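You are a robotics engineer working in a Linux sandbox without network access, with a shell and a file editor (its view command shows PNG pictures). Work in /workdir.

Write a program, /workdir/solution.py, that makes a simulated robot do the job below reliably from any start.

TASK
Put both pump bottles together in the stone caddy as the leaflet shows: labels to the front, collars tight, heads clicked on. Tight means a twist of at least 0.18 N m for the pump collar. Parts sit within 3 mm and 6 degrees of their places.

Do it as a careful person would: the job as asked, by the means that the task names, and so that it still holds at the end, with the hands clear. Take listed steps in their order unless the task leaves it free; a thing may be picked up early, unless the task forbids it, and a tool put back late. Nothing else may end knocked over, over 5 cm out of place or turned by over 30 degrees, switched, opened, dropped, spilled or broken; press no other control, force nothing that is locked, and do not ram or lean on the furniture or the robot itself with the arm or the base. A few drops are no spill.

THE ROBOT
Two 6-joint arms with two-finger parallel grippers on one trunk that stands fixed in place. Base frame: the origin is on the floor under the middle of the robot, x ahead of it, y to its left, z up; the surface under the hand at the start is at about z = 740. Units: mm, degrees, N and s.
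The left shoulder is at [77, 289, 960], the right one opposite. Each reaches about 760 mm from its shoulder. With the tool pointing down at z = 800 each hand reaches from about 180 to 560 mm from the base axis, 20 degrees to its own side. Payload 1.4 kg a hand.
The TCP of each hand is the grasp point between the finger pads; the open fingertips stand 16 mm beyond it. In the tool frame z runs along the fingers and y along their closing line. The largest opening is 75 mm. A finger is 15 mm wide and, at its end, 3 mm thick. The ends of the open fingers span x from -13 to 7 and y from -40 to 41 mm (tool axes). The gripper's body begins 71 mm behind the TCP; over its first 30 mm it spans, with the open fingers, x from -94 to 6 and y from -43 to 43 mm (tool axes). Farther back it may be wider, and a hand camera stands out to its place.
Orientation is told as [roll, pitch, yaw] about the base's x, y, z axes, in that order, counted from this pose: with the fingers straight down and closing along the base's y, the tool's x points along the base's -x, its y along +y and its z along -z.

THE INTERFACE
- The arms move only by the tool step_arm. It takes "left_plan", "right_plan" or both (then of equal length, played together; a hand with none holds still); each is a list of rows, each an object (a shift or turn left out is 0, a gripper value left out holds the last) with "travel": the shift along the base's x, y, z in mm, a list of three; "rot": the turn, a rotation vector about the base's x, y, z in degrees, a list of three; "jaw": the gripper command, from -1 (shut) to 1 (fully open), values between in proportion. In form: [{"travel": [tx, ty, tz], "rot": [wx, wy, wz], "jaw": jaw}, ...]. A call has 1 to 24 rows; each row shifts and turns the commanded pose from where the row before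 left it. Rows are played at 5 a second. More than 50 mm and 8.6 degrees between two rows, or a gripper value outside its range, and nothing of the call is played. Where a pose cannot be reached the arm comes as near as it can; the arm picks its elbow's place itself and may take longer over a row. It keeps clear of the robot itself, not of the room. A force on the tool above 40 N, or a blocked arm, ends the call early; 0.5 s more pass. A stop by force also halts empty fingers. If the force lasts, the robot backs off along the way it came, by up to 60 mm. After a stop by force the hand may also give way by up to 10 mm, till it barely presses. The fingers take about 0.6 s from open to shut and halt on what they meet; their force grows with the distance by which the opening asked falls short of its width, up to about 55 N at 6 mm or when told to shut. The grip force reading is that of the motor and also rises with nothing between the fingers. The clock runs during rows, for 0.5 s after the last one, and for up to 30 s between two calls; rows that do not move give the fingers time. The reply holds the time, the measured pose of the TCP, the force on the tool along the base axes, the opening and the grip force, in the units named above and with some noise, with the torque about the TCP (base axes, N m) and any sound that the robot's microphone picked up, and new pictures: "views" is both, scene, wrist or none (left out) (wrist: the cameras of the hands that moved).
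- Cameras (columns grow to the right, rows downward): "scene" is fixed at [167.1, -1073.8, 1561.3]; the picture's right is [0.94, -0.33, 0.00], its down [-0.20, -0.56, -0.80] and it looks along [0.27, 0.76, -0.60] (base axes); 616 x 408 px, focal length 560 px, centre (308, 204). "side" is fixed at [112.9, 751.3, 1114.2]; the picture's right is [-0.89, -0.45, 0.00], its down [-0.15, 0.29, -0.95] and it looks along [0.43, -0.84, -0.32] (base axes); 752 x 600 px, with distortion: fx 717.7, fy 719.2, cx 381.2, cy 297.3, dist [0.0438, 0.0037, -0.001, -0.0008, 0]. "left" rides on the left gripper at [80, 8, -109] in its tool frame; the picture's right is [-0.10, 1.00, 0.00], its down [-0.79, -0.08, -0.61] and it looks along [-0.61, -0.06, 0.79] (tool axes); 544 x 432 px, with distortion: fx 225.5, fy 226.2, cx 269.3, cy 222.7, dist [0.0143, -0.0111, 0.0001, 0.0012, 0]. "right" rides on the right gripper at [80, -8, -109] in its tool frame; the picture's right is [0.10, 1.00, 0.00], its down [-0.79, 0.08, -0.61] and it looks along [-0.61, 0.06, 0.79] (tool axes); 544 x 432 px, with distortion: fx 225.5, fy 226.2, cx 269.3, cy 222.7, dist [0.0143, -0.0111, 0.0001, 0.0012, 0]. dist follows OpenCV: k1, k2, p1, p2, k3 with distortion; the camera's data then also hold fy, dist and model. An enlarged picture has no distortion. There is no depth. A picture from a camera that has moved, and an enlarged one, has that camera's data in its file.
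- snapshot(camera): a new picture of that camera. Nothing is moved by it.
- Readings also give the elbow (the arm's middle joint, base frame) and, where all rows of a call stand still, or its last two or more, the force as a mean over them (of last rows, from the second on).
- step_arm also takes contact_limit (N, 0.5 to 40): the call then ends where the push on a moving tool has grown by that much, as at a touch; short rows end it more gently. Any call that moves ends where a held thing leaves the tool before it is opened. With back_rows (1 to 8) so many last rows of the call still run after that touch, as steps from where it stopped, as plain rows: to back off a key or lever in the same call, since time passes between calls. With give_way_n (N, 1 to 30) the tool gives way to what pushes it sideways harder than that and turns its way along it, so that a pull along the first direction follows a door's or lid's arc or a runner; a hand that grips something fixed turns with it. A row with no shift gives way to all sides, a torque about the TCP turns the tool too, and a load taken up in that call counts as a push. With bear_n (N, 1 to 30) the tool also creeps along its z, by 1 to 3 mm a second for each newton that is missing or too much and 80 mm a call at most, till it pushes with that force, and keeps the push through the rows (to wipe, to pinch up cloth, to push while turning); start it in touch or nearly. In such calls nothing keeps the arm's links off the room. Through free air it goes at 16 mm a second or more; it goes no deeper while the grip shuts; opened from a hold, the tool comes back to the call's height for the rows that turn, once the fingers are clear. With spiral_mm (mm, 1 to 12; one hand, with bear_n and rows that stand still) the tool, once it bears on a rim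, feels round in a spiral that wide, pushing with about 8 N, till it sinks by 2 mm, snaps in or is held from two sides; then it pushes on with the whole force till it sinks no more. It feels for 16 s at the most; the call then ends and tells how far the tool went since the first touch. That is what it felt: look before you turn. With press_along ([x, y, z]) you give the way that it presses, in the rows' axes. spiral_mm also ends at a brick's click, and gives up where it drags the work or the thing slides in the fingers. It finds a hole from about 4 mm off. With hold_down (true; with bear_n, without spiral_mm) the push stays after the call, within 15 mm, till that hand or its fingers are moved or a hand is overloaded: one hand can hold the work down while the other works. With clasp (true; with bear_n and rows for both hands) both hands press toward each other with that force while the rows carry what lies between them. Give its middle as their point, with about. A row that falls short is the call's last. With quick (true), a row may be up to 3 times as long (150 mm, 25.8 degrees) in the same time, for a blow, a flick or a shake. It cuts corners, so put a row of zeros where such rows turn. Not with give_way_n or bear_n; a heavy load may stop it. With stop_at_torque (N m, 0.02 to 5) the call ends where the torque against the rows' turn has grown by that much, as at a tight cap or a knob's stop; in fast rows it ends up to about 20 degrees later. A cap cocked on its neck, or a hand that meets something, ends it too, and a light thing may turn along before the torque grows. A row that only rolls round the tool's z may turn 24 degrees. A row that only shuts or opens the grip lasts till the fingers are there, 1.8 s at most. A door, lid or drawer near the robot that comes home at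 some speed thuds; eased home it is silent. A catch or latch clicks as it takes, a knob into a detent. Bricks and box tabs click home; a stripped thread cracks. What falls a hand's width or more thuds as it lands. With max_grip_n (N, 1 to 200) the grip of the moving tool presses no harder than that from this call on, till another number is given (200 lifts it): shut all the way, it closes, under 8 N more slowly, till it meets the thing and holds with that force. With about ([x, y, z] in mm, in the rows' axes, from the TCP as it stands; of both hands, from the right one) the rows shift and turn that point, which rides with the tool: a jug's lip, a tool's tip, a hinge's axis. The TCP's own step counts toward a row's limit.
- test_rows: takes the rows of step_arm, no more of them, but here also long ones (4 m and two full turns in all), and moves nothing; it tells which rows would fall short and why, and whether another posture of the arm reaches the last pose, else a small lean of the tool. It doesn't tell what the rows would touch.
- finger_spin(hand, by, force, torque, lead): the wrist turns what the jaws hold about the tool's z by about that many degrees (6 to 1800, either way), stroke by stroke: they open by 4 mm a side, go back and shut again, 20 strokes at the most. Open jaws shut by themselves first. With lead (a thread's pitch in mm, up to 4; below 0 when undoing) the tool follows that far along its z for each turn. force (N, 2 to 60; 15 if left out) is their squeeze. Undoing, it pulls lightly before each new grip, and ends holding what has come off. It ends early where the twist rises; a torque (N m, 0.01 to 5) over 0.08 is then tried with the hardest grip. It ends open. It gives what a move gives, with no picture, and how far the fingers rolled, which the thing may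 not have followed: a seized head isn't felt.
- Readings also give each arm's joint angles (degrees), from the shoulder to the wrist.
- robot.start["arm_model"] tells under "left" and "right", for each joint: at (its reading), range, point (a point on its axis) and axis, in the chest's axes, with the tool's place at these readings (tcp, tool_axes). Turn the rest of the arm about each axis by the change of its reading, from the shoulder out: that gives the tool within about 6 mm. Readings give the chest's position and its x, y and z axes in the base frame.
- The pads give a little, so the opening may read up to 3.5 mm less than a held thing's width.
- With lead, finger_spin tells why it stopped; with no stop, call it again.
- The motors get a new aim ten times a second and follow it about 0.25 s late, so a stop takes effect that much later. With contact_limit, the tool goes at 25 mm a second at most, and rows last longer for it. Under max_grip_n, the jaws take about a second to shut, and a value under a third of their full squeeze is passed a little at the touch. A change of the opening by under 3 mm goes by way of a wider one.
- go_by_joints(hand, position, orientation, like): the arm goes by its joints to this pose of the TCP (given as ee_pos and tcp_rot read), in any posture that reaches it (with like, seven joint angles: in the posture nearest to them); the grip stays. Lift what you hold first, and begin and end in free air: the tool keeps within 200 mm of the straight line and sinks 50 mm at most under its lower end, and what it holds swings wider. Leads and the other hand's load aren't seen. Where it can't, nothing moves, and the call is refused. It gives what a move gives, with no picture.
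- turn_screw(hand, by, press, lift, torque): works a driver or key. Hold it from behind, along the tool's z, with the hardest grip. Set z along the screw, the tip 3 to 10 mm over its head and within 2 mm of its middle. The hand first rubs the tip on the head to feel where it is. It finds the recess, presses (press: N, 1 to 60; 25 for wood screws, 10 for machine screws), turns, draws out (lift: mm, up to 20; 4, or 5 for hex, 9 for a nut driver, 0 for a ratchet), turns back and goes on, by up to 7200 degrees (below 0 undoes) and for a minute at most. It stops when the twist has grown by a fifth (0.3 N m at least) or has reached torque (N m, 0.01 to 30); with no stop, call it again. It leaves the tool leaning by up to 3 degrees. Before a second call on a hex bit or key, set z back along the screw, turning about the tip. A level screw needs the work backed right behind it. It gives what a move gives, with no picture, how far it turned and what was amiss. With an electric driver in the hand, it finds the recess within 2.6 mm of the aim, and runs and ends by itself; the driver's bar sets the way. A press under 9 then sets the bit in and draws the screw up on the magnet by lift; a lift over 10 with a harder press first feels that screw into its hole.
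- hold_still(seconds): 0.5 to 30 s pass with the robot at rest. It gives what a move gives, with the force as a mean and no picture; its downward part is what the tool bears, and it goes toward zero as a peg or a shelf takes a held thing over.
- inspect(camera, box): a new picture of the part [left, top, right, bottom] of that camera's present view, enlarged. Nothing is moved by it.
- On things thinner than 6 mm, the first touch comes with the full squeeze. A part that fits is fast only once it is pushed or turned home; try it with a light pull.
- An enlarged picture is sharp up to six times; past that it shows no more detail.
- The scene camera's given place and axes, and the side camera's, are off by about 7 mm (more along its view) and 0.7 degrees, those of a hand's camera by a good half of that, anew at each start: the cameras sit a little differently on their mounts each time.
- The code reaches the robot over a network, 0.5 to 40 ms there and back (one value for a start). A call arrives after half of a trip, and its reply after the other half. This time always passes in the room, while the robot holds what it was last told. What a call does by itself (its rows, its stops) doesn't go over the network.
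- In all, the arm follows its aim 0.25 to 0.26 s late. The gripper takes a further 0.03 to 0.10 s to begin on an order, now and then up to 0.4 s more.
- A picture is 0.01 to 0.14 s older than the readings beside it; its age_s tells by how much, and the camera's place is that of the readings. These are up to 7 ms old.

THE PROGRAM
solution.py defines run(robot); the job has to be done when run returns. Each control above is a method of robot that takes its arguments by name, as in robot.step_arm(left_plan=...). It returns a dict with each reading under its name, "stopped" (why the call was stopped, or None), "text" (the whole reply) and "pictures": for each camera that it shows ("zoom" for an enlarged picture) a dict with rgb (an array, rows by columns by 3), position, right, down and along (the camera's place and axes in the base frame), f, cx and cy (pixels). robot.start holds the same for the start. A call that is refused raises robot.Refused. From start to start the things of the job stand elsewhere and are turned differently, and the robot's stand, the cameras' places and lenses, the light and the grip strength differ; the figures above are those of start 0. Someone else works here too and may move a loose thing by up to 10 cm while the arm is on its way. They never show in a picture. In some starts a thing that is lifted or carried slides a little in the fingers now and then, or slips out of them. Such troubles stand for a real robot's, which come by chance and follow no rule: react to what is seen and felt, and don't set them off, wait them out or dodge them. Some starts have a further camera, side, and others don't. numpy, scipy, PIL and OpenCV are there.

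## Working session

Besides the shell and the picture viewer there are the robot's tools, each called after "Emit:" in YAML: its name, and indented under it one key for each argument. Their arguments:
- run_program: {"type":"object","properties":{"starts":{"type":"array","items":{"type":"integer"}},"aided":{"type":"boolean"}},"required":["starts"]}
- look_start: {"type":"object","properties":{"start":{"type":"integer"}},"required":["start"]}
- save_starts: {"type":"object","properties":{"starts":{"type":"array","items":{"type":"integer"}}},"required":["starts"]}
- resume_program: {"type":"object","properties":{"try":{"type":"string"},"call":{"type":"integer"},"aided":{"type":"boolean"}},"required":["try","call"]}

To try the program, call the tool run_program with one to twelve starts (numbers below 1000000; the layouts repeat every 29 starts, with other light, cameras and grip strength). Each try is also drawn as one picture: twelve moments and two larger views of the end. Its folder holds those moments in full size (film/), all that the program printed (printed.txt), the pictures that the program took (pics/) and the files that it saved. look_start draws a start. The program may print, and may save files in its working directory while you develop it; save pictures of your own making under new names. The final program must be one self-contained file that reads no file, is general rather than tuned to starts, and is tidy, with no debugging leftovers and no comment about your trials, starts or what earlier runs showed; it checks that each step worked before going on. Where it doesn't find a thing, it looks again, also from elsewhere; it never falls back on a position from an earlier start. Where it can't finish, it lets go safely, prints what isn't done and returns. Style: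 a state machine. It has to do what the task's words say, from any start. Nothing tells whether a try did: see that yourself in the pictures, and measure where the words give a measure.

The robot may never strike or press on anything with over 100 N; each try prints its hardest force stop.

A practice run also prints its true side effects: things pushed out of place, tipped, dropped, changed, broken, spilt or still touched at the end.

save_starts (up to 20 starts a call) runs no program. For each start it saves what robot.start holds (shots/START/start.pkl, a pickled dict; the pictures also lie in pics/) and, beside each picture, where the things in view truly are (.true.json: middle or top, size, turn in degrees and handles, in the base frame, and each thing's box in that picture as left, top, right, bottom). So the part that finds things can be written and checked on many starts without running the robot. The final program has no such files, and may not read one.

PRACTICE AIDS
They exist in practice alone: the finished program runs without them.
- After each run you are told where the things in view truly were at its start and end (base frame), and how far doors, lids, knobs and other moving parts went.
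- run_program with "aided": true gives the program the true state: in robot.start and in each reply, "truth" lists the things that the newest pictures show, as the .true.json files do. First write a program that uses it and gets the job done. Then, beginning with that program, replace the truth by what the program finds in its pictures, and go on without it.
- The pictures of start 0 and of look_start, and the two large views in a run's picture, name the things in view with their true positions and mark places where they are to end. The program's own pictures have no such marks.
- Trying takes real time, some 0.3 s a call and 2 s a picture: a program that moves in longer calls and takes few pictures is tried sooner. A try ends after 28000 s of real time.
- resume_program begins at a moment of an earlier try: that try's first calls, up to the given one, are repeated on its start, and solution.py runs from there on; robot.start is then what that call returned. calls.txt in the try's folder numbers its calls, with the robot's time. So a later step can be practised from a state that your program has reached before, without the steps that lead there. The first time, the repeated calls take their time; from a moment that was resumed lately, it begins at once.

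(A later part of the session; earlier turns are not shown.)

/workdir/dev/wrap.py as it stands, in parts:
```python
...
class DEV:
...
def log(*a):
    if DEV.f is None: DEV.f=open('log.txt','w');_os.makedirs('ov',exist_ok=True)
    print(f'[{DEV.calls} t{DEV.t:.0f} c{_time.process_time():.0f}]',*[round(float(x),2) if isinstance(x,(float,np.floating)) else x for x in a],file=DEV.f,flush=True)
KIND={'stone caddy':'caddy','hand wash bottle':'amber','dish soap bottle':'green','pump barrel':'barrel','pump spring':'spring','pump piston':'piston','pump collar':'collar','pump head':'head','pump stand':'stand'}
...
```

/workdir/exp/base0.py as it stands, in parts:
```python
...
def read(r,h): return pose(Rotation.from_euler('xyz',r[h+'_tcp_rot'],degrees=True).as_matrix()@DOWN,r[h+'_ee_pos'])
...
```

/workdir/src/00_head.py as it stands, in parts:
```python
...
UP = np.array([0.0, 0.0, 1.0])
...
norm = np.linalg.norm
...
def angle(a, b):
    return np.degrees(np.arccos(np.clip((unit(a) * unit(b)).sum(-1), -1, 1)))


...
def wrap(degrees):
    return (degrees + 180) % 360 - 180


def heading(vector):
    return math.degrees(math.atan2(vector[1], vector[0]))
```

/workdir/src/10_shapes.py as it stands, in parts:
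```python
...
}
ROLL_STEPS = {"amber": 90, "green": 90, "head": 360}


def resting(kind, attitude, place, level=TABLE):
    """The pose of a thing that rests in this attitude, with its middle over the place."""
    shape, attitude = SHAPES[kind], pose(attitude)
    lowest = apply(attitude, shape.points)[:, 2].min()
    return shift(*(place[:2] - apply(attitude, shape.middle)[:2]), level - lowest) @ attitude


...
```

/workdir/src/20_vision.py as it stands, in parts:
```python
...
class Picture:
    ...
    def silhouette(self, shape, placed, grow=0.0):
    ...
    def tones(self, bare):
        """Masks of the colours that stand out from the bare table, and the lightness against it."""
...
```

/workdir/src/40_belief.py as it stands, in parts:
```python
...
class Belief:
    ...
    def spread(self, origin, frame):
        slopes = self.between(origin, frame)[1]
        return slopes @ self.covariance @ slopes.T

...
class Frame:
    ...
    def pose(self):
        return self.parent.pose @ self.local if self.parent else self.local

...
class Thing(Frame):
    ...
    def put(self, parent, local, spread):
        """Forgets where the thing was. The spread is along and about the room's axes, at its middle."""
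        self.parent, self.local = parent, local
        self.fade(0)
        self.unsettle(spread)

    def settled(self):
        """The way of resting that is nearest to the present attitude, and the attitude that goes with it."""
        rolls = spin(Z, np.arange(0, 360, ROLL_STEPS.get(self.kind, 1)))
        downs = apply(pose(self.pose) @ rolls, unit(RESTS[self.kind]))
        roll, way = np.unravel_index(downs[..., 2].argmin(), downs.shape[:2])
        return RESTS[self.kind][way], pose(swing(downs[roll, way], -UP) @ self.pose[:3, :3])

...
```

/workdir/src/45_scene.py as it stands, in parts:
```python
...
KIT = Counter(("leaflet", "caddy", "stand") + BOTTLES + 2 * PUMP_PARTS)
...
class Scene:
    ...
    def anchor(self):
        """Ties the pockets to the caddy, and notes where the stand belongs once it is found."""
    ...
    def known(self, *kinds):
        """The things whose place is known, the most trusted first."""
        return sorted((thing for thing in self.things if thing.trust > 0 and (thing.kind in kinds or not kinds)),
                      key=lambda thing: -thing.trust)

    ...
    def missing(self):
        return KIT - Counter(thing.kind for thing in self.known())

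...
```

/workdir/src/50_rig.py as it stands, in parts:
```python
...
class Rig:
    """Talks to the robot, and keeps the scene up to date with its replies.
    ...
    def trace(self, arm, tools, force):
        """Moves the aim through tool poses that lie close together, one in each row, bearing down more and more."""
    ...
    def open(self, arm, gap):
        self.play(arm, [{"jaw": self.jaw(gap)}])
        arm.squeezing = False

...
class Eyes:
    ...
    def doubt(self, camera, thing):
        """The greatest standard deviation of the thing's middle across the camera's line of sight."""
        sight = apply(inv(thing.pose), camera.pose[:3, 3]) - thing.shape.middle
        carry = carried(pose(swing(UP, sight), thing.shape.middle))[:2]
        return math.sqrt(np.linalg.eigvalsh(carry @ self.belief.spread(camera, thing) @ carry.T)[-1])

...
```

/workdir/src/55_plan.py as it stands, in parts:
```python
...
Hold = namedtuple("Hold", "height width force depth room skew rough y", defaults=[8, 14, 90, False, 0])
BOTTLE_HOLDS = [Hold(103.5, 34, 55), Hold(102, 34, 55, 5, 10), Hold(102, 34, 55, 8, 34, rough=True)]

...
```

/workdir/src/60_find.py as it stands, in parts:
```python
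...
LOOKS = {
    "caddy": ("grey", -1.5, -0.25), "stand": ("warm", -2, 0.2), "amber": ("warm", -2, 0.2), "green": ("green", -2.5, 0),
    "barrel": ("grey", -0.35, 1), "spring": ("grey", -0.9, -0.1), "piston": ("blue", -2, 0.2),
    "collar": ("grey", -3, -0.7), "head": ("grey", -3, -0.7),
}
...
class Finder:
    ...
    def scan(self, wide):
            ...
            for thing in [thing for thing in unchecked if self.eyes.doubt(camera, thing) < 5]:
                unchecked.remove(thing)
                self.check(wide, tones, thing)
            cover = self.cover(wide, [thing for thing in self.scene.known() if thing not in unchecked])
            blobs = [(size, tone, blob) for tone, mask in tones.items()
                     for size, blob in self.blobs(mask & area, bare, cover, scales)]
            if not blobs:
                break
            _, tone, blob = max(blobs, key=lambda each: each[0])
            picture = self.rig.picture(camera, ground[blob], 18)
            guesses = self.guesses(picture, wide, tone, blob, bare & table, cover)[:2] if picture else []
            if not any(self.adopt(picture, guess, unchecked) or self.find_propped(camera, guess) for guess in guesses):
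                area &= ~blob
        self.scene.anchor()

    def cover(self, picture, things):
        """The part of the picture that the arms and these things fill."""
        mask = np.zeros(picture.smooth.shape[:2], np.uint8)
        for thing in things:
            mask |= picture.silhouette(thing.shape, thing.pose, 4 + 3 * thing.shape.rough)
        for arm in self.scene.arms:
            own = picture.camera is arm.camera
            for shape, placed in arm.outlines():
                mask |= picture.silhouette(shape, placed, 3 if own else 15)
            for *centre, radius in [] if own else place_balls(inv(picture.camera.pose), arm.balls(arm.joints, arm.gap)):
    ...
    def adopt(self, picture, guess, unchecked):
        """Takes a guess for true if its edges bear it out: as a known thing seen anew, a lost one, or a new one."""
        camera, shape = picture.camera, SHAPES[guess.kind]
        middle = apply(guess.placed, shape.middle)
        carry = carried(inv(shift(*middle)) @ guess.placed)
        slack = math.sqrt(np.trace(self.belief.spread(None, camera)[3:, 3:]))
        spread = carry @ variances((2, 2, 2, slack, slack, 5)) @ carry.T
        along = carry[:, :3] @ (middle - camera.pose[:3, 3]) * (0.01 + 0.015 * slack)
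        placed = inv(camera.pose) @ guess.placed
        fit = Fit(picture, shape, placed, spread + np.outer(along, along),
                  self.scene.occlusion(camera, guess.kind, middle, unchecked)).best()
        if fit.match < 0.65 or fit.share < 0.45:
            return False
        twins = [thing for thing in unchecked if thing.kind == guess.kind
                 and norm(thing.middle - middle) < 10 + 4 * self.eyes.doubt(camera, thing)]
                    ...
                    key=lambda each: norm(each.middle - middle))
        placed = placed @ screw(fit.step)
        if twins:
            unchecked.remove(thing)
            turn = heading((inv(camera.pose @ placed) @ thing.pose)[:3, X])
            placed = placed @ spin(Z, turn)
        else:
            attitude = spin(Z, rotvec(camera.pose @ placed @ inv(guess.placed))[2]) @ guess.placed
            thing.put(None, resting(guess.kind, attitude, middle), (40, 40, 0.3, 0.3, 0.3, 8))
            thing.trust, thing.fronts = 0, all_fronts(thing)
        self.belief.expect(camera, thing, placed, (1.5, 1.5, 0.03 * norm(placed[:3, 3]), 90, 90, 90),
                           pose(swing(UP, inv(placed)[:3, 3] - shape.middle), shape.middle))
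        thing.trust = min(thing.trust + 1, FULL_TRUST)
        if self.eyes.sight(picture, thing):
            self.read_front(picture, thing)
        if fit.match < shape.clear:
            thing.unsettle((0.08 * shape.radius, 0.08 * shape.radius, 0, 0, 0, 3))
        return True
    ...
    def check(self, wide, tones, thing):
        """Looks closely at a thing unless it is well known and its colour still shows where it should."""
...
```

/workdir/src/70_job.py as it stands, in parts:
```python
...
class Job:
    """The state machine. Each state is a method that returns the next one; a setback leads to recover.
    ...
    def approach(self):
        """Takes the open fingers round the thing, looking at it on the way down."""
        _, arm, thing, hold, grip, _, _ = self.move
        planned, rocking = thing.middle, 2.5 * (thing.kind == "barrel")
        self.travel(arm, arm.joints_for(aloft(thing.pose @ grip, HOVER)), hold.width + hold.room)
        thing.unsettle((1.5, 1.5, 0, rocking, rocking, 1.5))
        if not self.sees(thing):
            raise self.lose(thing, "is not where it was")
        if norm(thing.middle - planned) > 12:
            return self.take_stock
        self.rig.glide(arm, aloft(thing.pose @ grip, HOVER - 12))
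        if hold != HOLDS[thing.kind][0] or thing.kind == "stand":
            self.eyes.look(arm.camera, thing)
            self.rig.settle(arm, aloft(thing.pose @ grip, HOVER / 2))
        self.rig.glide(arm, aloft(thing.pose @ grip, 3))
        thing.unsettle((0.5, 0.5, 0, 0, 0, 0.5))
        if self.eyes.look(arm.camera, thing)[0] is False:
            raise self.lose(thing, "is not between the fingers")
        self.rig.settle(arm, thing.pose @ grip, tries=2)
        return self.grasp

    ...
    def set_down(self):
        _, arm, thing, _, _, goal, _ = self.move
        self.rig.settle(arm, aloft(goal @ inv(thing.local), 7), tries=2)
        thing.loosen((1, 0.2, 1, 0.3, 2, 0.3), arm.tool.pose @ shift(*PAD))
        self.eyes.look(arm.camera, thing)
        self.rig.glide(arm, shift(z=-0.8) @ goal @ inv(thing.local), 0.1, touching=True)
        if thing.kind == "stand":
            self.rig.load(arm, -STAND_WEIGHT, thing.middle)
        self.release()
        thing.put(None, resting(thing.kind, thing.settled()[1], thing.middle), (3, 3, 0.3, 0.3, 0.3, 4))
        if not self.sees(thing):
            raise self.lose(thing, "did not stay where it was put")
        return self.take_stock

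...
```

```bash
cd /workdir && cat > tmp/e.py <<'E'
from dev.sub import *
sub('src/55_plan.py','''BOTTLE_HOLDS = [Hold(103.5, 34, 55), Hold(102, 34, 55, 5, 10), Hold(102, 34, 55, 8, 34, rough=True)]''',
'''BOTTLE_HOLDS = [Hold(103.5, 34, 55), Hold(102, 34, 55, 5, 10), Hold(102, 34, 55, 8, 34, rough=True),
                Hold(48, 50, 55, 4, 14, rough=True), Hold(22, 50, 55, 4, 14, rough=True)]''')
sub('src/60_find.py','''            _, tone, blob = max(blobs, key=lambda each: each[0])
            picture = self.rig.picture(camera, ground[blob], 18)
            guesses = self.guesses(picture, wide, tone, blob, bare & table, cover)[:2] if picture else []
''','''            _, tone, blob = max(blobs, key=lambda each: each[0])
            blob = blob if tone == "grey" else self.completed(wide, blob, tones[tone])
            picture = self.rig.picture(camera, ground[blob], 18)
            guesses = self.guesses(picture, wide, tone, blob, bare & table, cover & ~blob)[:2] if picture else []
''','''                area &= ~blob
        self.scene.anchor()
''','''                area &= ~blob
        for thing in unchecked:
            if self.eyes.doubt(camera, thing) < thing.shape.radius / 5:
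                self.check(wide, tones, thing)
        self.scene.anchor()

    def completed(self, wide, blob, mask):
        """The patch with as much more of the mask as joins it in front of the leaflet."""
        backdrop = wide.silhouette(self.leaflet.shape, self.leaflet.pose, 12)
        labels = cv2.connectedComponents((blob | (mask & backdrop)).astype(np.uint8))[1]
        return labels == labels[blob][0]
''','''        slack = math.sqrt(np.trace(self.belief.spread(None, camera)[3:, 3:]))
''','''        slack = math.sqrt(np.trace(self.belief.spread(None, camera)[3:, 3:]) + ROCKING.get(guess.kind, 0) ** 2)
''','''            thing.put(None, resting(guess.kind, attitude, middle), (40, 40, 0.3, 0.3, 0.3, 8))
''','''            thing.lay(attitude, middle, 40, 8)
''')
sub('src/10_shapes.py','''ROLL_STEPS = {"amber": 90, "green": 90, "head": 360}
''','''ROLL_STEPS = {"amber": 90, "green": 90, "head": 360}
ROCKING = {"barrel": 2.5}  # the degrees by which a thing's tilt may differ from that of its rest
''')
sub('src/40_belief.py','''    def settled(self):''','''    def lay(self, attitude, place, spread, turn):
        """The thing rests on the table in this attitude, within a spread of its place and of its turn."""
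        rocking = ROCKING.get(self.kind, 0.3)
        self.put(None, resting(self.kind, attitude, place), (spread, spread, 0.2 + rocking / 3, rocking, rocking, turn))

    def settled(self):''')
sub('src/70_job.py','''        thing.put(None, resting(thing.kind, thing.settled()[1], thing.middle), (3, 3, 0.3, 0.3, 0.3, 4))
''','''        thing.lay(thing.settled()[1], thing.middle, 3, 4)
''','''thing.middle, 2.5 * (thing.kind == "barrel")''','''thing.middle, ROCKING.get(thing.kind, 0)''')
E
python -m tmp.e; python dev/lint.py | tail; grep -n "barrel" runs/045_start1019/log.txt | grep -v MOVE | head -70 | cut -c1-170
```

```text
unused local place_leaflet steps
unused local place_leaflet attitude
unused local place_leaflet votes
unused local genexpr step
unused local line_up others
unused local review bottle
unused globals {'run'}
attrs never stored ['as_rotvec', 'equations', 'as_matrix', '_replace', 'from_matrix', 'neighbors', 'Refused', 'simplices', 'from_euler', 'step_arm', 'go_by_joints', 'nsimplex', 'snapshot', 'inspect', 'as_euler']
attrs never loaded []
lines 2710 >120: 0 >130: 0 max 120
9:[6 t4 c5]   blob scene grey [ 304. -199.] 3546 [('barrel', 1631, 83), ('collar', 1552, 0)]
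10:[6 t4 c6]   fit 4 scene barrel m0.71 s1.00 x0 step [-1.2 -2.7  0.2  0.2  0.1  0. ] scale 1.5
11:[6 t4 c6]        barrel at [ 357.  -273.6  751.8] tilt 84.0 yaw -66.1 TRUE d=[11.   5.4 -1.2] tilt 91 yaw -69.0
52:[23 t4 c10]   fit 18 side barrel m0.78 s1.00 x2 step [-3.9  0.2  3.3  0.4  3.7  0.3] scale 6.0
53:[23 t4 c10]        barrel at [ 347.8 -276.5  751.8] tilt 84.1 yaw -62.9 TRUE d=[ 1.8  2.5 -1.2] tilt 91 yaw -69.0
74:[34 t4 c11]   blob side grey [ 562. -175.] 1086 [('barrel', 961, 83)]
75:[34 t4 c11]   fit 29 side barrel m1.00 s1.00 x0 step [ 0.   0.3  1.9 -0.3  0.   0. ] scale 5.3
76:[34 t4 c11]        barrel at [ 579.9 -146.9  751.8] tilt 83.9 yaw -34.0 TRUE d=[ 5.9  1.1 -0.2] tilt 84 yaw -34.0
82:[38 t17 c12]   fit 31 left barrel m0.32 s1.00 x2 step [ 5.7 -3.7 -4.2  0.2  0.4  0. ] scale 2.3
106:[52 t21 c15]   fit 43 left barrel m0.92 s1.00 x1 step [ 1.1 -1.2 -0.8  0.1 -0.2  0. ] scale 2.3
107:[52 t21 c15]        barrel at [ 576.7 -145.6  751.6] tilt 83.9 yaw -33.8 TRUE d=[ 2.7  2.4 -0.4] tilt 84 yaw -34.0
118:[60 t28 c19]   fit 46 right barrel m0.92 s1.00 x2 step [ 0.4 -2.3 -3.5 -0.2  0.  -0.2] scale 2.2
119:[60 t28 c19]        barrel at [ 577.  -145.3  751.6] tilt 83.9 yaw -33.8 TRUE d=[ 3.   2.7 -0.4] tilt 84 yaw -34.0
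120:[61 t28 c19]   fit 47 right barrel m0.38 s1.00 x4 step [-0.4 -0.4 -2.7 -0.2 -0.4 -0.1] scale 3.1
122:[63 t28 c19]   blob right grey [ 326. -287.] 931 [('barrel', 1893, 83)]
123:[63 t28 c20]   fit 48 right barrel m0.79 s1.00 x0 step [-0.1  0.8  0.8  0.2 -0.   0. ] scale 2.6
124:[63 t28 c20]        barrel at [ 348.1 -277.9  751.8] tilt 84.0 yaw -70.3 TRUE d=[ 2.1  1.1 -1.2] tilt 91 yaw -69.0
166:[90 t60 c28]   fit 56 side barrel m0.45 s1.00 x4 step [ 2.5  1.2  2.6  0.2  0.2 -0.1] scale 6.7
167:[91 t60 c28]   blob side grey [ 327. -283.] 2781 [('barrel', 1236, 83)]
168:[91 t60 c28]   fit 57 side barrel m0.79 s1.00 x0 step [ 0.2  0.2  0.1  0.2 -0.1 -0. ] scale 5.8
169:[91 t60 c28]        barrel at [ 344.6 -276.9  751.8] tilt 84.0 yaw -62.2 TRUE d=[-1.4  2.1 -1.2] tilt 91 yaw -69.0
171:[94 t60 c29]   fit 58 scene barrel m0.37 s1.00 x6 step [-2.2 -5.  -0.5  0.3 -0.5 -0.1] scale 2.7
172:[95 t60 c29]   blob scene grey [ 295. -207.] 3215 [('barrel', 1641, 83), ('collar', 1527, 0)]
173:[96 t60 c29]   fit 59 scene barrel m0.56 s1.00 x3 step [-1.2 15.   1.7 14.3  8.4 -0.8] scale 2.7
174:[96 t60 c30]   fit 60 scene barrel m0.79 s1.00 x2 step [ -1.5  -7.1 -10.3  -7.1   4.8   0.9] scale 2.7
175:[96 t60 c30]   fit 61 scene barrel m0.79 s1.00 x6 step [ 23.7 -14.3  -4.9 -14.3 -17.9   1.3] scale 2.7
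176:[96 t60 c30]   fit 62 scene barrel m0.39 s1.00 x6 step [-20.5  12.   -4.4  14.6  20.3  -0.9] scale 2.7
177:[96 t60 c30]   fit 63 scene barrel m0.79 s1.00 x3 step [ 1.7 14.5 -8.3 14.1 -0.1 -0.5] scale 2.7
178:[96 t60 c30]   fit 64 scene barrel m0.63 s1.00 x2 step [ 14.   -4.9  -8.4  -2.8 -12.4  -0.1] scale 2.7
179:[96 t60 c30]   fit 65 scene barrel m0.29 s1.00 x9 step [-22.4  15.2  -3.   15.7  24.7  -0. ] scale 2.7
180:[96 t60 c30]   fit 66 scene barrel m0.61 s1.00 x5 step [-12.1  14.6  -5.   16.9  11.6  -2.7] scale 2.7
181:[96 t60 c31]   fit 67 scene barrel m0.92 s1.00 x1 step [ 0.4 -4.8 -9.8 -2.3 -0.   3.1] scale 2.7
182:[96 t60 c31]   fit 68 scene barrel m0.70 s1.00 x4 step [-18.2  -0.9  -4.1  -2.6  20.3  -0.7] scale 2.7
183:[96 t60 c31]   fit 69 scene barrel m0.80 s1.00 x3 step [  0.6 -15.4  -8.9 -16.2   2.5  -1. ] scale 2.7
184:[96 t60 c31]   fit 70 scene barrel m0.82 s1.00 x9 step [ 26.2 -16.9  -3.1 -18.7 -21.5  -0.4] scale 2.7
185:[96 t60 c31]   fit 71 scene barrel m0.89 s1.00 x7 step [-25.6   8.1  -4.7   5.7  26.1  -0.5] scale 2.7
186:[96 t60 c31]   fit 72 scene barrel m0.80 s1.00 x1 step [ 0.9  7.7 -9.7  5.7  1.4 -0.5] scale 2.7
187:[96 t60 c31]   fit 73 scene barrel m0.69 s1.00 x4 step [ 22.4  -5.5  -5.9  -5.5 -19.    0.6] scale 2.7
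188:[96 t60 c32]   fit 74 scene barrel m0.39 s1.00 x9 step [-26.9   9.   -3.6   8.3  27.8  -0.5] scale 2.7
189:[96 t60 c32]   fit 75 scene barrel m0.64 s1.00 x2 step [-5.8 11.5 -8.4 10.8  6.8  0.1] scale 2.7
190:[96 t60 c32]   fit 76 scene barrel m0.65 s1.00 x3 step [ 17.8   3.4  -5.3   6.2 -16.1  -0.6] scale 2.7
191:[96 t60 c32]   fit 77 scene barrel m0.64 s1.00 x4 step [-14.4   8.8   0.1   8.9  16.9  -2.7] scale 2.7
192:[96 t60 c32]   fit 78 scene barrel m0.79 s1.00 x6 step [  5.1 -23.9  -7.5 -24.   -2.9  -2.2] scale 2.7
193:[96 t60 c32]   fit 79 scene barrel m0.61 s1.00 x11 step [ 31.4 -12.7  -2.3 -16.2 -27.8  -2.6] scale 2.7
194:[96 t60 c32]   fit 80 scene barrel m0.84 s1.00 x6 step [-23.4  -6.9  -4.5  -6.9  23.5   1.6] scale 2.7
195:[96 t60 c33]   fit 81 scene barrel m0.79 s1.00 x1 step [  2.3  -0.1 -10.2  -2.4  -0.6   0.4] scale 2.7
196:[96 t60 c33]   fit 82 scene barrel m0.81 s1.00 x7 step [ 27.7   8.1  -5.1   2.1 -24.4   0.6] scale 2.7
197:[96 t60 c33]   fit 83 scene barrel m0.63 s1.00 x6 step [-24.2  -5.7  -4.6  -5.5  24.4  -0.2] scale 2.7
198:[96 t60 c33]   fit 84 scene barrel m0.64 s1.00 x1 step [-0.2  3.2 -9.8  2.   1.6 -0.9] scale 2.7
199:[96 t60 c33]   fit 85 scene barrel m0.62 s1.00 x6 step [ 24.8   8.6  -4.    7.  -22.1   0.3] scale 2.7
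200:[96 t60 c33]   fit 86 scene barrel m0.92 s1.00 x1 step [ 0.4 -4.8 -9.8 -2.3 -0.   3.1] scale 2.7
201:[96 t60 c33]   fit 87 scene barrel m0.92 s1.00 x1 step [ 0.4 -4.8 -9.8 -2.3 -0.   3.1] scale 2.7
202:[96 t60 c33]        barrel at [ 342.1 -275.6  744.8] tilt 47.6 yaw -40.0 TRUE d=[-3.9  3.4 -8.2] tilt 91 yaw -69.0
283:[137 t105 c41]   blob right grey [ 562. -168.] 950 [('barrel', 1400, 83)]
284:[137 t105 c41]   fit 111 right barrel m0.89 s0.97 x1 step [-0.  -0.2  0.5 -0.5  0.2 -0. ] scale 3.8
285:[137 t105 c41]        barrel at [ 575.8 -145.   751.6] tilt 83.9 yaw -33.6 TRUE d=[ 1.8  3.  -0.4] tilt 84 yaw -34.0
334:[165 t157 c61]   fit 116 right barrel m0.29 s1.00 x0 step [-1.8 -2.4  0.1 -0.2 -0.2 -1.1] scale 3.6
335:[166 t157 c61]   blob right grey [ 295. -239.] 12456 [('barrel', 2073, 83), ('collar', 1556, 0), ('head', 1494, 0)]
336:[166 t157 c61]   fit 117 right barrel m0.91 s1.00 x0 step [ 0.   0.9  0.2  0.2 -0.   0. ] scale 2.0
337:[166 t157 c61]        barrel at [ 346.2 -277.9  751.8] tilt 84.0 yaw -68.6 TRUE d=[ 0.2  1.1 -1.2] tilt 91 yaw -69.0
347:[170 t163 c66]   fit 118 right barrel m0.40 s1.00 x0 step [-0.1 -0.4 -0.9  0.2  0.1 -0. ] scale 4.4
348:[171 t163 c66]   blob right grey [ 299. -392.] 1215 [('barrel', 1055, 83)]
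349:[172 t163 c66]   fit 119 right barrel m0.30 s0.96 x13 step [-19.5  24.   -7.8  -6.4  -1.9  -0.4] scale 2.8
350:[172 t163 c66]   fit 120 right barrel m0.24 s1.00 x2 step [-12.8   9.4  -1.8  11.9   8.2   0.6] scale 2.8
351:[172 t163 c67]   fit 121 right barrel m0.34 s1.00 x1 step [-2.3 -2.  -1.3 -2.7 -4.1 -0.6] scale 2.8
352:[172 t163 c67]   fit 122 right barrel m0.28 s1.00 x6 step [-33.3   3.6   1.9   5.5  12.7   0.6] scale 2.8
353:[172 t163 c67]   fit 123 right barrel m0.28 s1.00 x1 step [-11.3   5.8   0.8   5.7   7.8  -0.5] scale 2.8
354:[172 t163 c67]   fit 124 right barrel m0.34 s1.00 x2 step [-9.5 -6.6 -0.8 -3.7 -3.2  1.7] scale 2.8
355:[172 t163 c67]   fit 125 right barrel m0.28 s1.00 x5 step [-20.2  -7.6   2.6  -2.8  21.6  -1.3] scale 2.8
356:[172 t163 c67]   fit 126 right barrel m0.31 s1.00 x0 step [-6.3 -5.3  2.  -1.9  1.9 -1.5] scale 2.8
```

```bash
cd /workdir && sed -i 's/ROCKING = {"barrel": 2.5}/ROCKING = {"barrel": 3.0}/' src/10_shapes.py && cat > tmp/x_survey.py <<'E'
def _stop(self):
    log('SURVEY',self.searches,dict(self.scene.missing()),dict(Counter(t.kind for t in self.scene.known())-KIT),[f'{t.kind}t{t.trust}' for t in self.scene.known() if t.trust<3])
    T=DEV.all
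    for t in self.scene.known(*LOOKS):
        c=[x for x in T.values() if KIND.get(x['name'])==t.kind]
        b=min(c,key=lambda x:norm(x['centre']-t.middle))
        log('ERR',t.kind,t.middle-b['centre'],'tilt',round(float(angle(t.pose[:3,2],UP))),b.get('tilt'),'dyaw',round(float(wrap(heading(t.pose[:3,0])-b['yaw']))) if t.kind in ('caddy','amber','green','head','barrel') else 0)
    return None
_stop.__name__='choose';Job.choose=_stop
DEV.all={}
_pic=Rig.picture
def _p(self,*a,**k):
    r=_pic(self,*a,**k)
    for x in DEV.truth: DEV.all[(x['name'],round(x['centre'][0]/8),round(x['centre'][1]/8))]=x
    return r
Rig.picture=_p
E
cat > tmp/sv.py <<'E'
import sys,glob,re,numpy as np
for d in sorted(glob.glob(f'runs/{sys.argv[1]}_start*')):
    L=open(d+'/log.txt').read().splitlines()
    s=[l for l in L if 'SURVEY' in l]
    e=[(l.split()[4],np.array(l.split('[')[2].split(']')[0].split(),float),l.split('tilt')[1].split()) for l in L if 'ERR' in l]
    m=np.median([x[1] for x in e],0) if e else 0
    print(d[5:],s[0] if s else L[-1][:150],[(k,(v-m).round().tolist(),*r) for k,v,r in e if np.linalg.norm(v-m)>7 or abs(float(r[3]))>6 or abs(float(r[0])-float(r[1]))>3], sum('SETBACK' in l for l in L))
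E
export OMP_NUM_THREADS=1 OPENBLAS_NUM_THREADS=1; python -m tmp.s | grep picks; dev/B tmp/x_survey.py
```

```text
picks amber [('right', 3, np.float64(9.4)), ('right', 4, np.float64(9.7))]
picks green []
2839 lines
```

Emit:
run_program:
  starts: [1021,1018,1019,1038,1048,1050,1067,1077,1079,1108,1137,1166]
  aided: true

```text
start 1021: the program ran to its end; ended at 33 s after 65 calls; force stops 0; side effects: none; picture: runs/046_start1021/film.png
truly, at the start (base frame, mm): stone caddy middle [490.0, -134.0, 756.0], turned -170.0 degrees; hand wash bottle middle [502.0, 54.0, 794.0], turned 103.0 degrees; pump barrel middle [791.0, -299.0, 752.0], turned 52.0 degrees; pump spring middle [519.0, -447.0, 753.0], turned -13.0 degrees; pump piston middle [414.0, -443.0, 764.0], turned -76.0 degrees; dish soap bottle middle [733.0, 151.0, 794.0], turned -107.0 degrees; pump barrel middle [417.0, -517.0, 751.0], turned 29.0 degrees; pump spring middle [404.0, 8.0, 753.0], turned 42.0 degrees; pump piston middle [655.0, -102.0, 764.0], turned 11.0 degrees; pump collar middle [431.0, 62.0, 755.0], turned 14.0 degrees; pump head middle [590.0, 248.0, 752.0], turned -66.0 degrees; pump collar middle [522.0, 160.0, 755.0], turned -95.0 degrees; pump head middle [385.0, 243.0, 752.0], turned -106.0 degrees; pump stand middle [622.0, -315.0, 778.0], turned -90.0 degrees
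truly, at the end (base frame, mm): stone caddy middle [490.0, -134.0, 756.0], turned -170.0 degrees; hand wash bottle middle [502.0, 54.0, 794.0], turned 103.0 degrees; pump barrel middle [791.0, -299.0, 752.0], turned 52.0 degrees; pump spring middle [519.0, -447.0, 753.0], turned -13.0 degrees; pump piston middle [414.0, -443.0, 764.0], turned -76.0 degrees; dish soap bottle middle [733.0, 151.0, 794.0], turned -107.0 degrees; pump barrel middle [417.0, -517.0, 751.0], turned 29.0 degrees; pump spring middle [404.0, 8.0, 753.0], turned 42.0 degrees; pump piston middle [655.0, -102.0, 764.0], turned 11.0 degrees; pump collar middle [431.0, 62.0, 755.0], turned 14.0 degrees; pump head middle [590.0, 248.0, 752.0], turned -66.0 degrees; pump collar middle [522.0, 160.0, 755.0], turned -95.0 degrees; pump head middle [385.0, 243.0, 752.0], turned -106.0 degrees; pump stand middle [622.0, -315.0, 778.0], turned -90.0 degrees

start 1018: the program ran to its end; ended at 68 s after 85 calls; force stops 0; side effects: none; picture: runs/046_start1018/film.png
truly, at the start (base frame, mm): stone caddy middle [436.0, -164.0, 756.0], turned -100.0 degrees; hand wash bottle middle [540.0, 73.0, 794.0], turned -48.0 degrees; pump barrel middle [704.0, -369.0, 752.0], turned 164.0 degrees; pump spring middle [398.0, -343.0, 753.0], turned 76.0 degrees; pump piston middle [556.0, -578.0, 764.0], turned 12.0 degrees; dish soap bottle middle [583.0, 197.0, 794.0], turned -106.0 degrees; pump barrel middle [353.0, -462.0, 751.0], turned 18.0 degrees; pump spring middle [291.0, -450.0, 753.0], turned -45.0 degrees; pump piston middle [347.0, -345.0, 764.0], turned -124.0 degrees; pump collar middle [398.0, -10.0, 755.0], turned -117.0 degrees; pump head middle [327.0, 97.0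, 752.0], turned -51.0 degrees; pump collar middle [422.0, 69.0, 755.0], turned -59.0 degrees; pump head middle [350.0, 211.0, 752.0], turned -81.0 degrees; pump stand middle [572.0, -365.0, 778.0], turned -90.0 degrees
truly, at the end (base frame, mm): stone caddy middle [436.0, -164.0, 756.0], turned -100.0 degrees; hand wash bottle middle [540.0, 73.0, 794.0], turned -48.0 degrees; pump barrel middle [704.0, -369.0, 752.0], turned 164.0 degrees; pump spring middle [398.0, -343.0, 753.0], turned 76.0 degrees; pump piston middle [556.0, -578.0, 764.0], turned 12.0 degrees; dish soap bottle middle [583.0, 197.0, 794.0], turned -106.0 degrees; pump barrel middle [353.0, -462.0, 751.0], turned 18.0 degrees; pump spring middle [291.0, -450.0, 753.0], turned -45.0 degrees; pump piston middle [347.0, -345.0, 764.0], turned -124.0 degrees; pump collar middle [398.0, -10.0, 755.0], turned -117.0 degrees; pump head middle [327.0, 97.0, 752.0], turned -51.0 degrees; pump collar middle [422.0, 69.0, 755.0], turned -59.0 degrees; pump head middle [350.0, 211.0, 752.0], turned -81.0 degrees; pump stand middle [572.0, -365.0, 778.0], turned -90.0 degrees

start 1019: the program ran to its end; ended at 34 s after 62 calls; force stops 0; side effects: none; picture: runs/046_start1019/film.png
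truly, at the start (base frame, mm): stone caddy middle [581.0, 34.0, 756.0], turned 9.0 degrees; hand wash bottle middle [604.0, 161.0, 794.0], turned -51.0 degrees; pump barrel middle [346.0, -279.0, 753.0], turned -69.0 degrees; pump spring middle [446.0, -7.0, 753.0], turned 123.0 degrees; pump piston middle [569.0, -389.0, 764.0], turned -22.0 degrees; dish soap bottle middle [664.0, 295.0, 794.0], turned -113.0 degrees; pump barrel middle [574.0, -148.0, 752.0], turned -34.0 degrees; pump spring middle [398.0, 11.0, 753.0], turned 81.0 degrees; pump piston middle [414.0, -152.0, 764.0], turned -177.0 degrees; pump collar middle [488.0, 213.0, 755.0], turned 12.0 degrees; pump head middle [546.0, 296.0, 752.0], turned -126.0 degrees; pump collar middle [407.0, 152.0, 755.0], turned -14.0 degrees; pump head middle [425.0, 356.0, 752.0], turned -111.0 degrees; pump stand middle [622.0, -215.0, 778.0], turned -90.0 degrees
truly, at the end (base frame, mm): stone caddy middle [581.0, 34.0, 756.0], turned 9.0 degrees; hand wash bottle middle [604.0, 161.0, 794.0], turned -51.0 degrees; pump barrel middle [346.0, -279.0, 753.0], turned -69.0 degrees; pump spring middle [446.0, -7.0, 753.0], turned 123.0 degrees; pump piston middle [569.0, -389.0, 764.0], turned -22.0 degrees; dish soap bottle middle [664.0, 295.0, 794.0], turned -113.0 degrees; pump barrel middle [574.0, -148.0, 752.0], turned -34.0 degrees; pump spring middle [398.0, 11.0, 753.0], turned 81.0 degrees; pump piston middle [414.0, -152.0, 764.0], turned -177.0 degrees; pump collar middle [488.0, 213.0, 755.0], turned 12.0 degrees; pump head middle [546.0, 296.0, 752.0], turned -126.0 degrees; pump collar middle [407.0, 152.0, 755.0], turned -14.0 degrees; pump head middle [425.0, 356.0, 752.0], turned -111.0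 degrees; pump stand middle [622.0, -215.0, 778.0], turned -90.0 degrees

start 1038: the program ran to its end; ended at 36 s after 67 calls; force stops 0; side effects: none; picture: runs/046_start1038/film.png
truly, at the start (base frame, mm): stone caddy middle [542.0, 5.0, 756.0], turned -81.0 degrees; hand wash bottle middle [631.0, 173.0, 794.0], turned -62.0 degrees; pump barrel middle [355.0, -136.0, 753.0], turned -99.0 degrees; pump spring middle [405.0, 119.0, 753.0], turned -109.0 degrees; pump piston middle [474.0, -417.0, 764.0], turned -36.0 degrees; dish soap bottle middle [734.0, 226.0, 794.0], turned -65.0 degrees; pump barrel middle [409.0, -24.0, 752.0], turned -60.0 degrees; pump spring middle [436.0, 73.0, 753.0], turned -49.0 degrees; pump piston middle [476.0, -238.0, 764.0], turned -27.0 degrees; pump collar middle [516.0, 199.0, 755.0], turned -47.0 degrees; pump head middle [585.0, 305.0, 752.0], turned -70.0 degrees; pump collar middle [412.0, 216.0, 755.0], turned -72.0 degrees; pump head middle [451.0, 395.0, 752.0], turned 89.0 degrees; pump stand middle [622.0, -215.0, 778.0], turned -90.0 degrees
truly, at the end (base frame, mm): stone caddy middle [542.0, 5.0, 756.0], turned -81.0 degrees; hand wash bottle middle [631.0, 173.0, 794.0], turned -62.0 degrees; pump barrel middle [355.0, -136.0, 753.0], turned -99.0 degrees; pump spring middle [405.0, 119.0, 753.0], turned -109.0 degrees; pump piston middle [474.0, -417.0, 764.0], turned -36.0 degrees; dish soap bottle middle [734.0, 226.0, 794.0], turned -65.0 degrees; pump barrel middle [409.0, -24.0, 752.0], turned -60.0 degrees; pump spring middle [436.0, 73.0, 753.0], turned -49.0 degrees; pump piston middle [476.0, -238.0, 764.0], turned -27.0 degrees; pump collar middle [516.0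, 199.0, 755.0], turned -47.0 degrees; pump head middle [585.0, 305.0, 752.0], turned -70.0 degrees; pump collar middle [412.0, 216.0, 755.0], turned -72.0 degrees; pump head middle [451.0, 395.0, 752.0], turned 89.0 degrees; pump stand middle [622.0, -215.0, 778.0], turned -90.0 degrees

start 1048: the program ran to its end; ended at 32 s after 62 calls; force stops 0; side effects: none; picture: runs/046_start1048/film.png
truly, at the start (base frame, mm): stone caddy middle [581.0, 34.0, 756.0], turned 9.0 degrees; hand wash bottle middle [604.0, 161.0, 794.0], turned -51.0 degrees; pump barrel middle [346.0, -279.0, 753.0], turned -69.0 degrees; pump spring middle [446.0, -7.0, 753.0], turned 123.0 degrees; pump piston middle [569.0, -389.0, 764.0], turned -22.0 degrees; dish soap bottle middle [664.0, 295.0, 794.0], turned -113.0 degrees; pump barrel middle [574.0, -148.0, 752.0], turned -34.0 degrees; pump spring middle [398.0, 11.0, 753.0], turned 81.0 degrees; pump piston middle [414.0, -152.0, 764.0], turned -177.0 degrees; pump collar middle [488.0, 213.0, 755.0], turned 12.0 degrees; pump head middle [546.0, 296.0, 752.0], turned -126.0 degrees; pump collar middle [407.0, 152.0, 755.0], turned -14.0 degrees; pump head middle [425.0, 356.0, 752.0], turned -111.0 degrees; pump stand middle [622.0, -215.0, 778.0], turned -90.0 degrees
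truly, at the end (base frame, mm): stone caddy middle [581.0, 34.0, 756.0], turned 9.0 degrees; hand wash bottle middle [604.0, 161.0, 794.0], turned -51.0 degrees; pump barrel middle [346.0, -279.0, 753.0], turned -69.0 degrees; pump spring middle [446.0, -7.0, 753.0], turned 123.0 degrees; pump piston middle [569.0, -389.0, 764.0], turned -22.0 degrees; dish soap bottle middle [664.0, 295.0, 794.0], turned -113.0 degrees; pump barrel middle [574.0, -148.0, 752.0], turned -34.0 degrees; pump spring middle [398.0, 11.0, 753.0], turned 81.0 degrees; pump piston middle [414.0, -152.0, 764.0], turned -177.0 degrees; pump collar middle [488.0, 213.0, 755.0], turned 12.0 degrees; pump head middle [546.0, 296.0, 752.0], turned -126.0 degrees; pump collar middle [407.0, 152.0, 755.0], turned -14.0 degrees; pump head middle [425.0, 356.0, 752.0], turned -111.0 degrees; pump stand middle [622.0, -215.0, 778.0], turned -90.0 degrees

start 1050: the program ran to its end; ended at 32 s after 64 calls; force stops 0; side effects: none; picture: runs/046_start1050/film.png
truly, at the start (base frame, mm): stone caddy middle [490.0, -134.0, 756.0], turned -170.0 degrees; hand wash bottle middle [502.0, 54.0, 794.0], turned 103.0 degrees; pump barrel middle [791.0, -299.0, 752.0], turned 52.0 degrees; pump spring middle [519.0, -447.0, 753.0], turned -13.0 degrees; pump piston middle [414.0, -443.0, 764.0], turned -76.0 degrees; dish soap bottle middle [733.0, 151.0, 794.0], turned -107.0 degrees; pump barrel middle [417.0, -517.0, 751.0], turned 29.0 degrees; pump spring middle [404.0, 8.0, 753.0], turned 42.0 degrees; pump piston middle [655.0, -102.0, 764.0], turned 11.0 degrees; pump collar middle [431.0, 62.0, 755.0], turned 14.0 degrees; pump head middle [590.0, 248.0, 752.0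], turned -66.0 degrees; pump collar middle [522.0, 160.0, 755.0], turned -95.0 degrees; pump head middle [385.0, 243.0, 752.0], turned -106.0 degrees; pump stand middle [622.0, -315.0, 778.0], turned -90.0 degrees
truly, at the end (base frame, mm): stone caddy middle [490.0, -134.0, 756.0], turned -170.0 degrees; hand wash bottle middle [502.0, 54.0, 794.0], turned 103.0 degrees; pump barrel middle [791.0, -299.0, 752.0], turned 52.0 degrees; pump spring middle [519.0, -447.0, 753.0], turned -13.0 degrees; pump piston middle [414.0, -443.0, 764.0], turned -76.0 degrees; dish soap bottle middle [733.0, 151.0, 794.0], turned -107.0 degrees; pump barrel middle [417.0, -517.0, 751.0], turned 29.0 degrees; pump spring middle [404.0, 8.0, 753.0], turned 42.0 degrees; pump piston middle [655.0, -102.0, 764.0], turned 11.0 degrees; pump collar middle [431.0, 62.0, 755.0], turned 14.0 degrees; pump head middle [590.0, 248.0, 752.0], turned -66.0 degrees; pump collar middle [522.0, 160.0, 755.0], turned -95.0 degrees; pump head middle [385.0, 243.0, 752.0], turned -106.0 degrees; pump stand middle [622.0, -315.0, 778.0], turned -90.0 degrees

start 1067: the program ran to its end; ended at 38 s after 71 calls; force stops 0; side effects: none; picture: runs/046_start1067/film.png
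truly, at the start (base frame, mm): stone caddy middle [542.0, 5.0, 756.0], turned -81.0 degrees; hand wash bottle middle [631.0, 173.0, 794.0], turned -62.0 degrees; pump barrel middle [355.0, -136.0, 753.0], turned -99.0 degrees; pump spring middle [405.0, 119.0, 753.0], turned -109.0 degrees; pump piston middle [474.0, -417.0, 764.0], turned -36.0 degrees; dish soap bottle middle [734.0, 226.0, 794.0], turned -65.0 degrees; pump barrel middle [409.0, -24.0, 752.0], turned -60.0 degrees; pump spring middle [436.0, 73.0, 753.0], turned -49.0 degrees; pump piston middle [476.0, -238.0, 764.0], turned -27.0 degrees; pump collar middle [516.0, 199.0, 755.0], turned -47.0 degrees; pump head middle [585.0, 305.0, 752.0], turned -70.0 degrees; pump collar middle [412.0, 216.0, 755.0], turned -72.0 degrees; pump head middle [451.0, 395.0, 752.0], turned 89.0 degrees; pump stand middle [622.0, -215.0, 778.0], turned -90.0 degrees
truly, at the end (base frame, mm): stone caddy middle [542.0, 5.0, 756.0], turned -81.0 degrees; hand wash bottle middle [631.0, 173.0, 794.0], turned -62.0 degrees; pump barrel middle [355.0, -136.0, 753.0], turned -99.0 degrees; pump spring middle [405.0, 119.0, 753.0], turned -109.0 degrees; pump piston middle [474.0, -417.0, 764.0], turned -36.0 degrees; dish soap bottle middle [734.0, 226.0, 794.0], turned -65.0 degrees; pump barrel middle [409.0, -24.0, 752.0], turned -60.0 degrees; pump spring middle [436.0, 73.0, 753.0], turned -49.0 degrees; pump piston middle [476.0, -238.0, 764.0], turned -27.0 degrees; pump collar middle [516.0, 199.0, 755.0], turned -47.0 degrees; pump head middle [585.0, 305.0, 752.0], turned -70.0 degrees; pump collar middle [412.0, 216.0, 755.0], turned -72.0 degrees; pump head middle [451.0, 395.0, 752.0], turned 89.0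 degrees; pump stand middle [622.0, -215.0, 778.0], turned -90.0 degrees

start 1077: the program ran to its end; ended at 34 s after 64 calls; force stops 0; side effects: none; picture: runs/046_start1077/film.png
truly, at the start (base frame, mm): stone caddy middle [581.0, 34.0, 756.0], turned 9.0 degrees; hand wash bottle middle [604.0, 161.0, 794.0], turned -51.0 degrees; pump barrel middle [346.0, -279.0, 753.0], turned -69.0 degrees; pump spring middle [446.0, -7.0, 753.0], turned 123.0 degrees; pump piston middle [569.0, -389.0, 764.0], turned -22.0 degrees; dish soap bottle middle [664.0, 295.0, 794.0], turned -113.0 degrees; pump barrel middle [574.0, -148.0, 752.0], turned -34.0 degrees; pump spring middle [398.0, 11.0, 753.0], turned 81.0 degrees; pump piston middle [414.0, -152.0, 764.0], turned -177.0 degrees; pump collar middle [488.0, 213.0, 755.0], turned 12.0 degrees; pump head middle [546.0, 296.0, 752.0], turned -126.0 degrees; pump collar middle [407.0, 152.0, 755.0], turned -14.0 degrees; pump head middle [425.0, 356.0, 752.0], turned -111.0 degrees
truly, at the end (base frame, mm): stone caddy middle [581.0, 34.0, 756.0], turned 9.0 degrees; hand wash bottle middle [604.0, 161.0, 794.0], turned -51.0 degrees; pump barrel middle [346.0, -279.0, 753.0], turned -69.0 degrees; pump spring middle [446.0, -7.0, 753.0], turned 123.0 degrees; pump piston middle [569.0, -389.0, 764.0], turned -22.0 degrees; dish soap bottle middle [664.0, 295.0, 794.0], turned -113.0 degrees; pump barrel middle [574.0, -148.0, 752.0], turned -34.0 degrees; pump spring middle [398.0, 11.0, 753.0], turned 81.0 degrees; pump piston middle [414.0, -152.0, 764.0], turned -177.0 degrees; pump collar middle [488.0, 213.0, 755.0], turned 12.0 degrees; pump head middle [546.0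, 296.0, 752.0], turned -126.0 degrees; pump collar middle [407.0, 152.0, 755.0], turned -14.0 degrees; pump head middle [425.0, 356.0, 752.0], turned -111.0 degrees; pump stand middle [622.0, -215.0, 778.0], turned -90.0 degrees

start 1079: the program ran to its end; ended at 33 s after 67 calls; force stops 0; side effects: none; picture: runs/046_start1079/film.png
truly, at the start (base frame, mm): stone caddy middle [490.0, -134.0, 756.0], turned -170.0 degrees; hand wash bottle middle [502.0, 54.0, 794.0], turned 103.0 degrees; pump barrel middle [791.0, -299.0, 752.0], turned 52.0 degrees; pump spring middle [519.0, -447.0, 753.0], turned -13.0 degrees; pump piston middle [414.0, -443.0, 764.0], turned -76.0 degrees; dish soap bottle middle [733.0, 151.0, 794.0], turned -107.0 degrees; pump barrel middle [417.0, -517.0, 751.0], turned 29.0 degrees; pump spring middle [404.0, 8.0, 753.0], turned 42.0 degrees; pump piston middle [655.0, -102.0, 764.0], turned 11.0 degrees; pump collar middle [431.0, 62.0, 755.0], turned 14.0 degrees; pump head middle [590.0, 248.0, 752.0], turned -66.0 degrees; pump collar middle [522.0, 160.0, 755.0], turned -95.0 degrees; pump head middle [385.0, 243.0, 752.0], turned -106.0 degrees; pump stand middle [622.0, -315.0, 778.0], turned -90.0 degrees
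truly, at the end (base frame, mm): stone caddy middle [490.0, -134.0, 756.0], turned -170.0 degrees; hand wash bottle middle [502.0, 54.0, 794.0], turned 103.0 degrees; pump barrel middle [791.0, -299.0, 752.0], turned 52.0 degrees; pump spring middle [519.0, -447.0, 753.0], turned -13.0 degrees; pump piston middle [414.0, -443.0, 764.0], turned -76.0 degrees; dish soap bottle middle [733.0, 151.0, 794.0], turned -107.0 degrees; pump barrel middle [417.0, -517.0, 751.0], turned 29.0 degrees; pump spring middle [404.0, 8.0, 753.0], turned 42.0 degrees; pump piston middle [655.0, -102.0, 764.0], turned 11.0 degrees; pump collar middle [431.0, 62.0, 755.0], turned 14.0 degrees; pump head middle [590.0, 248.0, 752.0], turned -66.0 degrees; pump collar middle [522.0, 160.0, 755.0], turned -95.0 degrees; pump head middle [385.0, 243.0, 752.0], turned -106.0 degrees; pump stand middle [622.0, -315.0, 778.0], turned -90.0 degrees

start 1108: the program ran to its end; ended at 34 s after 65 calls; force stops 0; side effects: none; picture: runs/046_start1108/film.png
truly, at the start (base frame, mm): stone caddy middle [490.0, -134.0, 756.0], turned -170.0 degrees; hand wash bottle middle [502.0, 54.0, 794.0], turned 103.0 degrees; pump barrel middle [791.0, -299.0, 752.0], turned 52.0 degrees; pump spring middle [519.0, -447.0, 753.0], turned -13.0 degrees; pump piston middle [414.0, -443.0, 764.0], turned -76.0 degrees; dish soap bottle middle [733.0, 151.0, 794.0], turned -107.0 degrees; pump barrel middle [417.0, -517.0, 751.0], turned 29.0 degrees; pump spring middle [404.0, 8.0, 753.0], turned 42.0 degrees; pump piston middle [655.0, -102.0, 764.0], turned 11.0 degrees; pump collar middle [431.0, 62.0, 755.0], turned 14.0 degrees; pump head middle [590.0, 248.0, 752.0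], turned -66.0 degrees; pump collar middle [522.0, 160.0, 755.0], turned -95.0 degrees; pump head middle [385.0, 243.0, 752.0], turned -106.0 degrees; pump stand middle [622.0, -315.0, 778.0], turned -90.0 degrees
truly, at the end (base frame, mm): stone caddy middle [490.0, -134.0, 756.0], turned -170.0 degrees; hand wash bottle middle [502.0, 54.0, 794.0], turned 103.0 degrees; pump barrel middle [791.0, -299.0, 752.0], turned 52.0 degrees; pump spring middle [519.0, -447.0, 753.0], turned -13.0 degrees; pump piston middle [414.0, -443.0, 764.0], turned -76.0 degrees; dish soap bottle middle [733.0, 151.0, 794.0], turned -107.0 degrees; pump barrel middle [417.0, -517.0, 751.0], turned 29.0 degrees; pump spring middle [404.0, 8.0, 753.0], turned 42.0 degrees; pump piston middle [655.0, -102.0, 764.0], turned 11.0 degrees; pump collar middle [431.0, 62.0, 755.0], turned 14.0 degrees; pump head middle [590.0, 248.0, 752.0], turned -66.0 degrees; pump collar middle [522.0, 160.0, 755.0], turned -95.0 degrees; pump head middle [385.0, 243.0, 752.0], turned -106.0 degrees; pump stand middle [622.0, -315.0, 778.0], turned -90.0 degrees

start 1137: the program ran to its end; ended at 33 s after 63 calls; force stops 0; side effects: none; picture: runs/046_start1137/film.png
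truly, at the start (base frame, mm): stone caddy middle [490.0, -134.0, 756.0], turned -170.0 degrees; hand wash bottle middle [502.0, 54.0, 794.0], turned 103.0 degrees; pump barrel middle [791.0, -299.0, 752.0], turned 52.0 degrees; pump spring middle [519.0, -447.0, 753.0], turned -13.0 degrees; pump piston middle [414.0, -443.0, 764.0], turned -76.0 degrees; dish soap bottle middle [733.0, 151.0, 794.0], turned -107.0 degrees; pump barrel middle [417.0, -517.0, 751.0], turned 29.0 degrees; pump spring middle [404.0, 8.0, 753.0], turned 42.0 degrees; pump piston middle [655.0, -102.0, 764.0], turned 11.0 degrees; pump collar middle [431.0, 62.0, 755.0], turned 14.0 degrees; pump head middle [590.0, 248.0, 752.0], turned -66.0 degrees; pump collar middle [522.0, 160.0, 755.0], turned -95.0 degrees; pump head middle [385.0, 243.0, 752.0], turned -106.0 degrees; pump stand middle [622.0, -315.0, 778.0], turned -90.0 degrees
truly, at the end (base frame, mm): stone caddy middle [490.0, -134.0, 756.0], turned -170.0 degrees; hand wash bottle middle [502.0, 54.0, 794.0], turned 103.0 degrees; pump barrel middle [791.0, -299.0, 752.0], turned 52.0 degrees; pump spring middle [519.0, -447.0, 753.0], turned -13.0 degrees; pump piston middle [414.0, -443.0, 764.0], turned -76.0 degrees; dish soap bottle middle [733.0, 151.0, 794.0], turned -107.0 degrees; pump barrel middle [417.0, -517.0, 751.0], turned 29.0 degrees; pump spring middle [404.0, 8.0, 753.0], turned 42.0 degrees; pump piston middle [655.0, -102.0, 764.0], turned 11.0 degrees; pump collar middle [431.0, 62.0, 755.0], turned 14.0 degrees; pump head middle [590.0, 248.0, 752.0], turned -66.0 degrees; pump collar middle [522.0, 160.0, 755.0], turned -95.0 degrees; pump head middle [385.0, 243.0, 752.0], turned -106.0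 degrees; pump stand middle [622.0, -315.0, 778.0], turned -90.0 degrees

start 1166: the program ran to its end; ended at 38 s after 68 calls; force stops 0; side effects: none; picture: runs/046_start1166/film.png
truly, at the start (base frame, mm): stone caddy middle [490.0, -134.0, 756.0], turned -170.0 degrees; hand wash bottle middle [502.0, 54.0, 794.0], turned 103.0 degrees; pump barrel middle [791.0, -299.0, 752.0], turned 52.0 degrees; pump spring middle [519.0, -447.0, 753.0], turned -13.0 degrees; pump piston middle [414.0, -443.0, 764.0], turned -76.0 degrees; dish soap bottle middle [733.0, 151.0, 794.0], turned -107.0 degrees; pump barrel middle [417.0, -517.0, 751.0], turned 29.0 degrees; pump spring middle [404.0, 8.0, 753.0], turned 42.0 degrees; pump piston middle [655.0, -102.0, 764.0], turned 11.0 degrees; pump collar middle [431.0, 62.0, 755.0], turned 14.0 degrees; pump head middle [590.0, 248.0, 752.0], turned -66.0 degrees; pump collar middle [522.0, 160.0, 755.0], turned -95.0 degrees; pump head middle [385.0, 243.0, 752.0], turned -106.0 degrees; pump stand middle [622.0, -315.0, 778.0], turned -90.0 degrees
truly, at the end (base frame, mm): stone caddy middle [490.0, -134.0, 756.0], turned -170.0 degrees; hand wash bottle middle [502.0, 54.0, 794.0], turned 103.0 degrees; pump barrel middle [791.0, -299.0, 752.0], turned 52.0 degrees; pump spring middle [519.0, -447.0, 753.0], turned -13.0 degrees; pump piston middle [414.0, -443.0, 764.0], turned -76.0 degrees; dish soap bottle middle [733.0, 151.0, 794.0], turned -107.0 degrees; pump barrel middle [417.0, -517.0, 751.0], turned 29.0 degrees; pump spring middle [404.0, 8.0, 753.0], turned 42.0 degrees; pump piston middle [655.0, -102.0, 764.0], turned 11.0 degrees; pump collar middle [431.0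, 62.0, 755.0], turned 14.0 degrees; pump head middle [590.0, 248.0, 752.0], turned -66.0 degrees; pump collar middle [522.0, 160.0, 755.0], turned -95.0 degrees; pump head middle [385.0, 243.0, 752.0], turned -106.0 degrees; pump stand middle [622.0, -315.0, 778.0], turned -90.0 degrees
```

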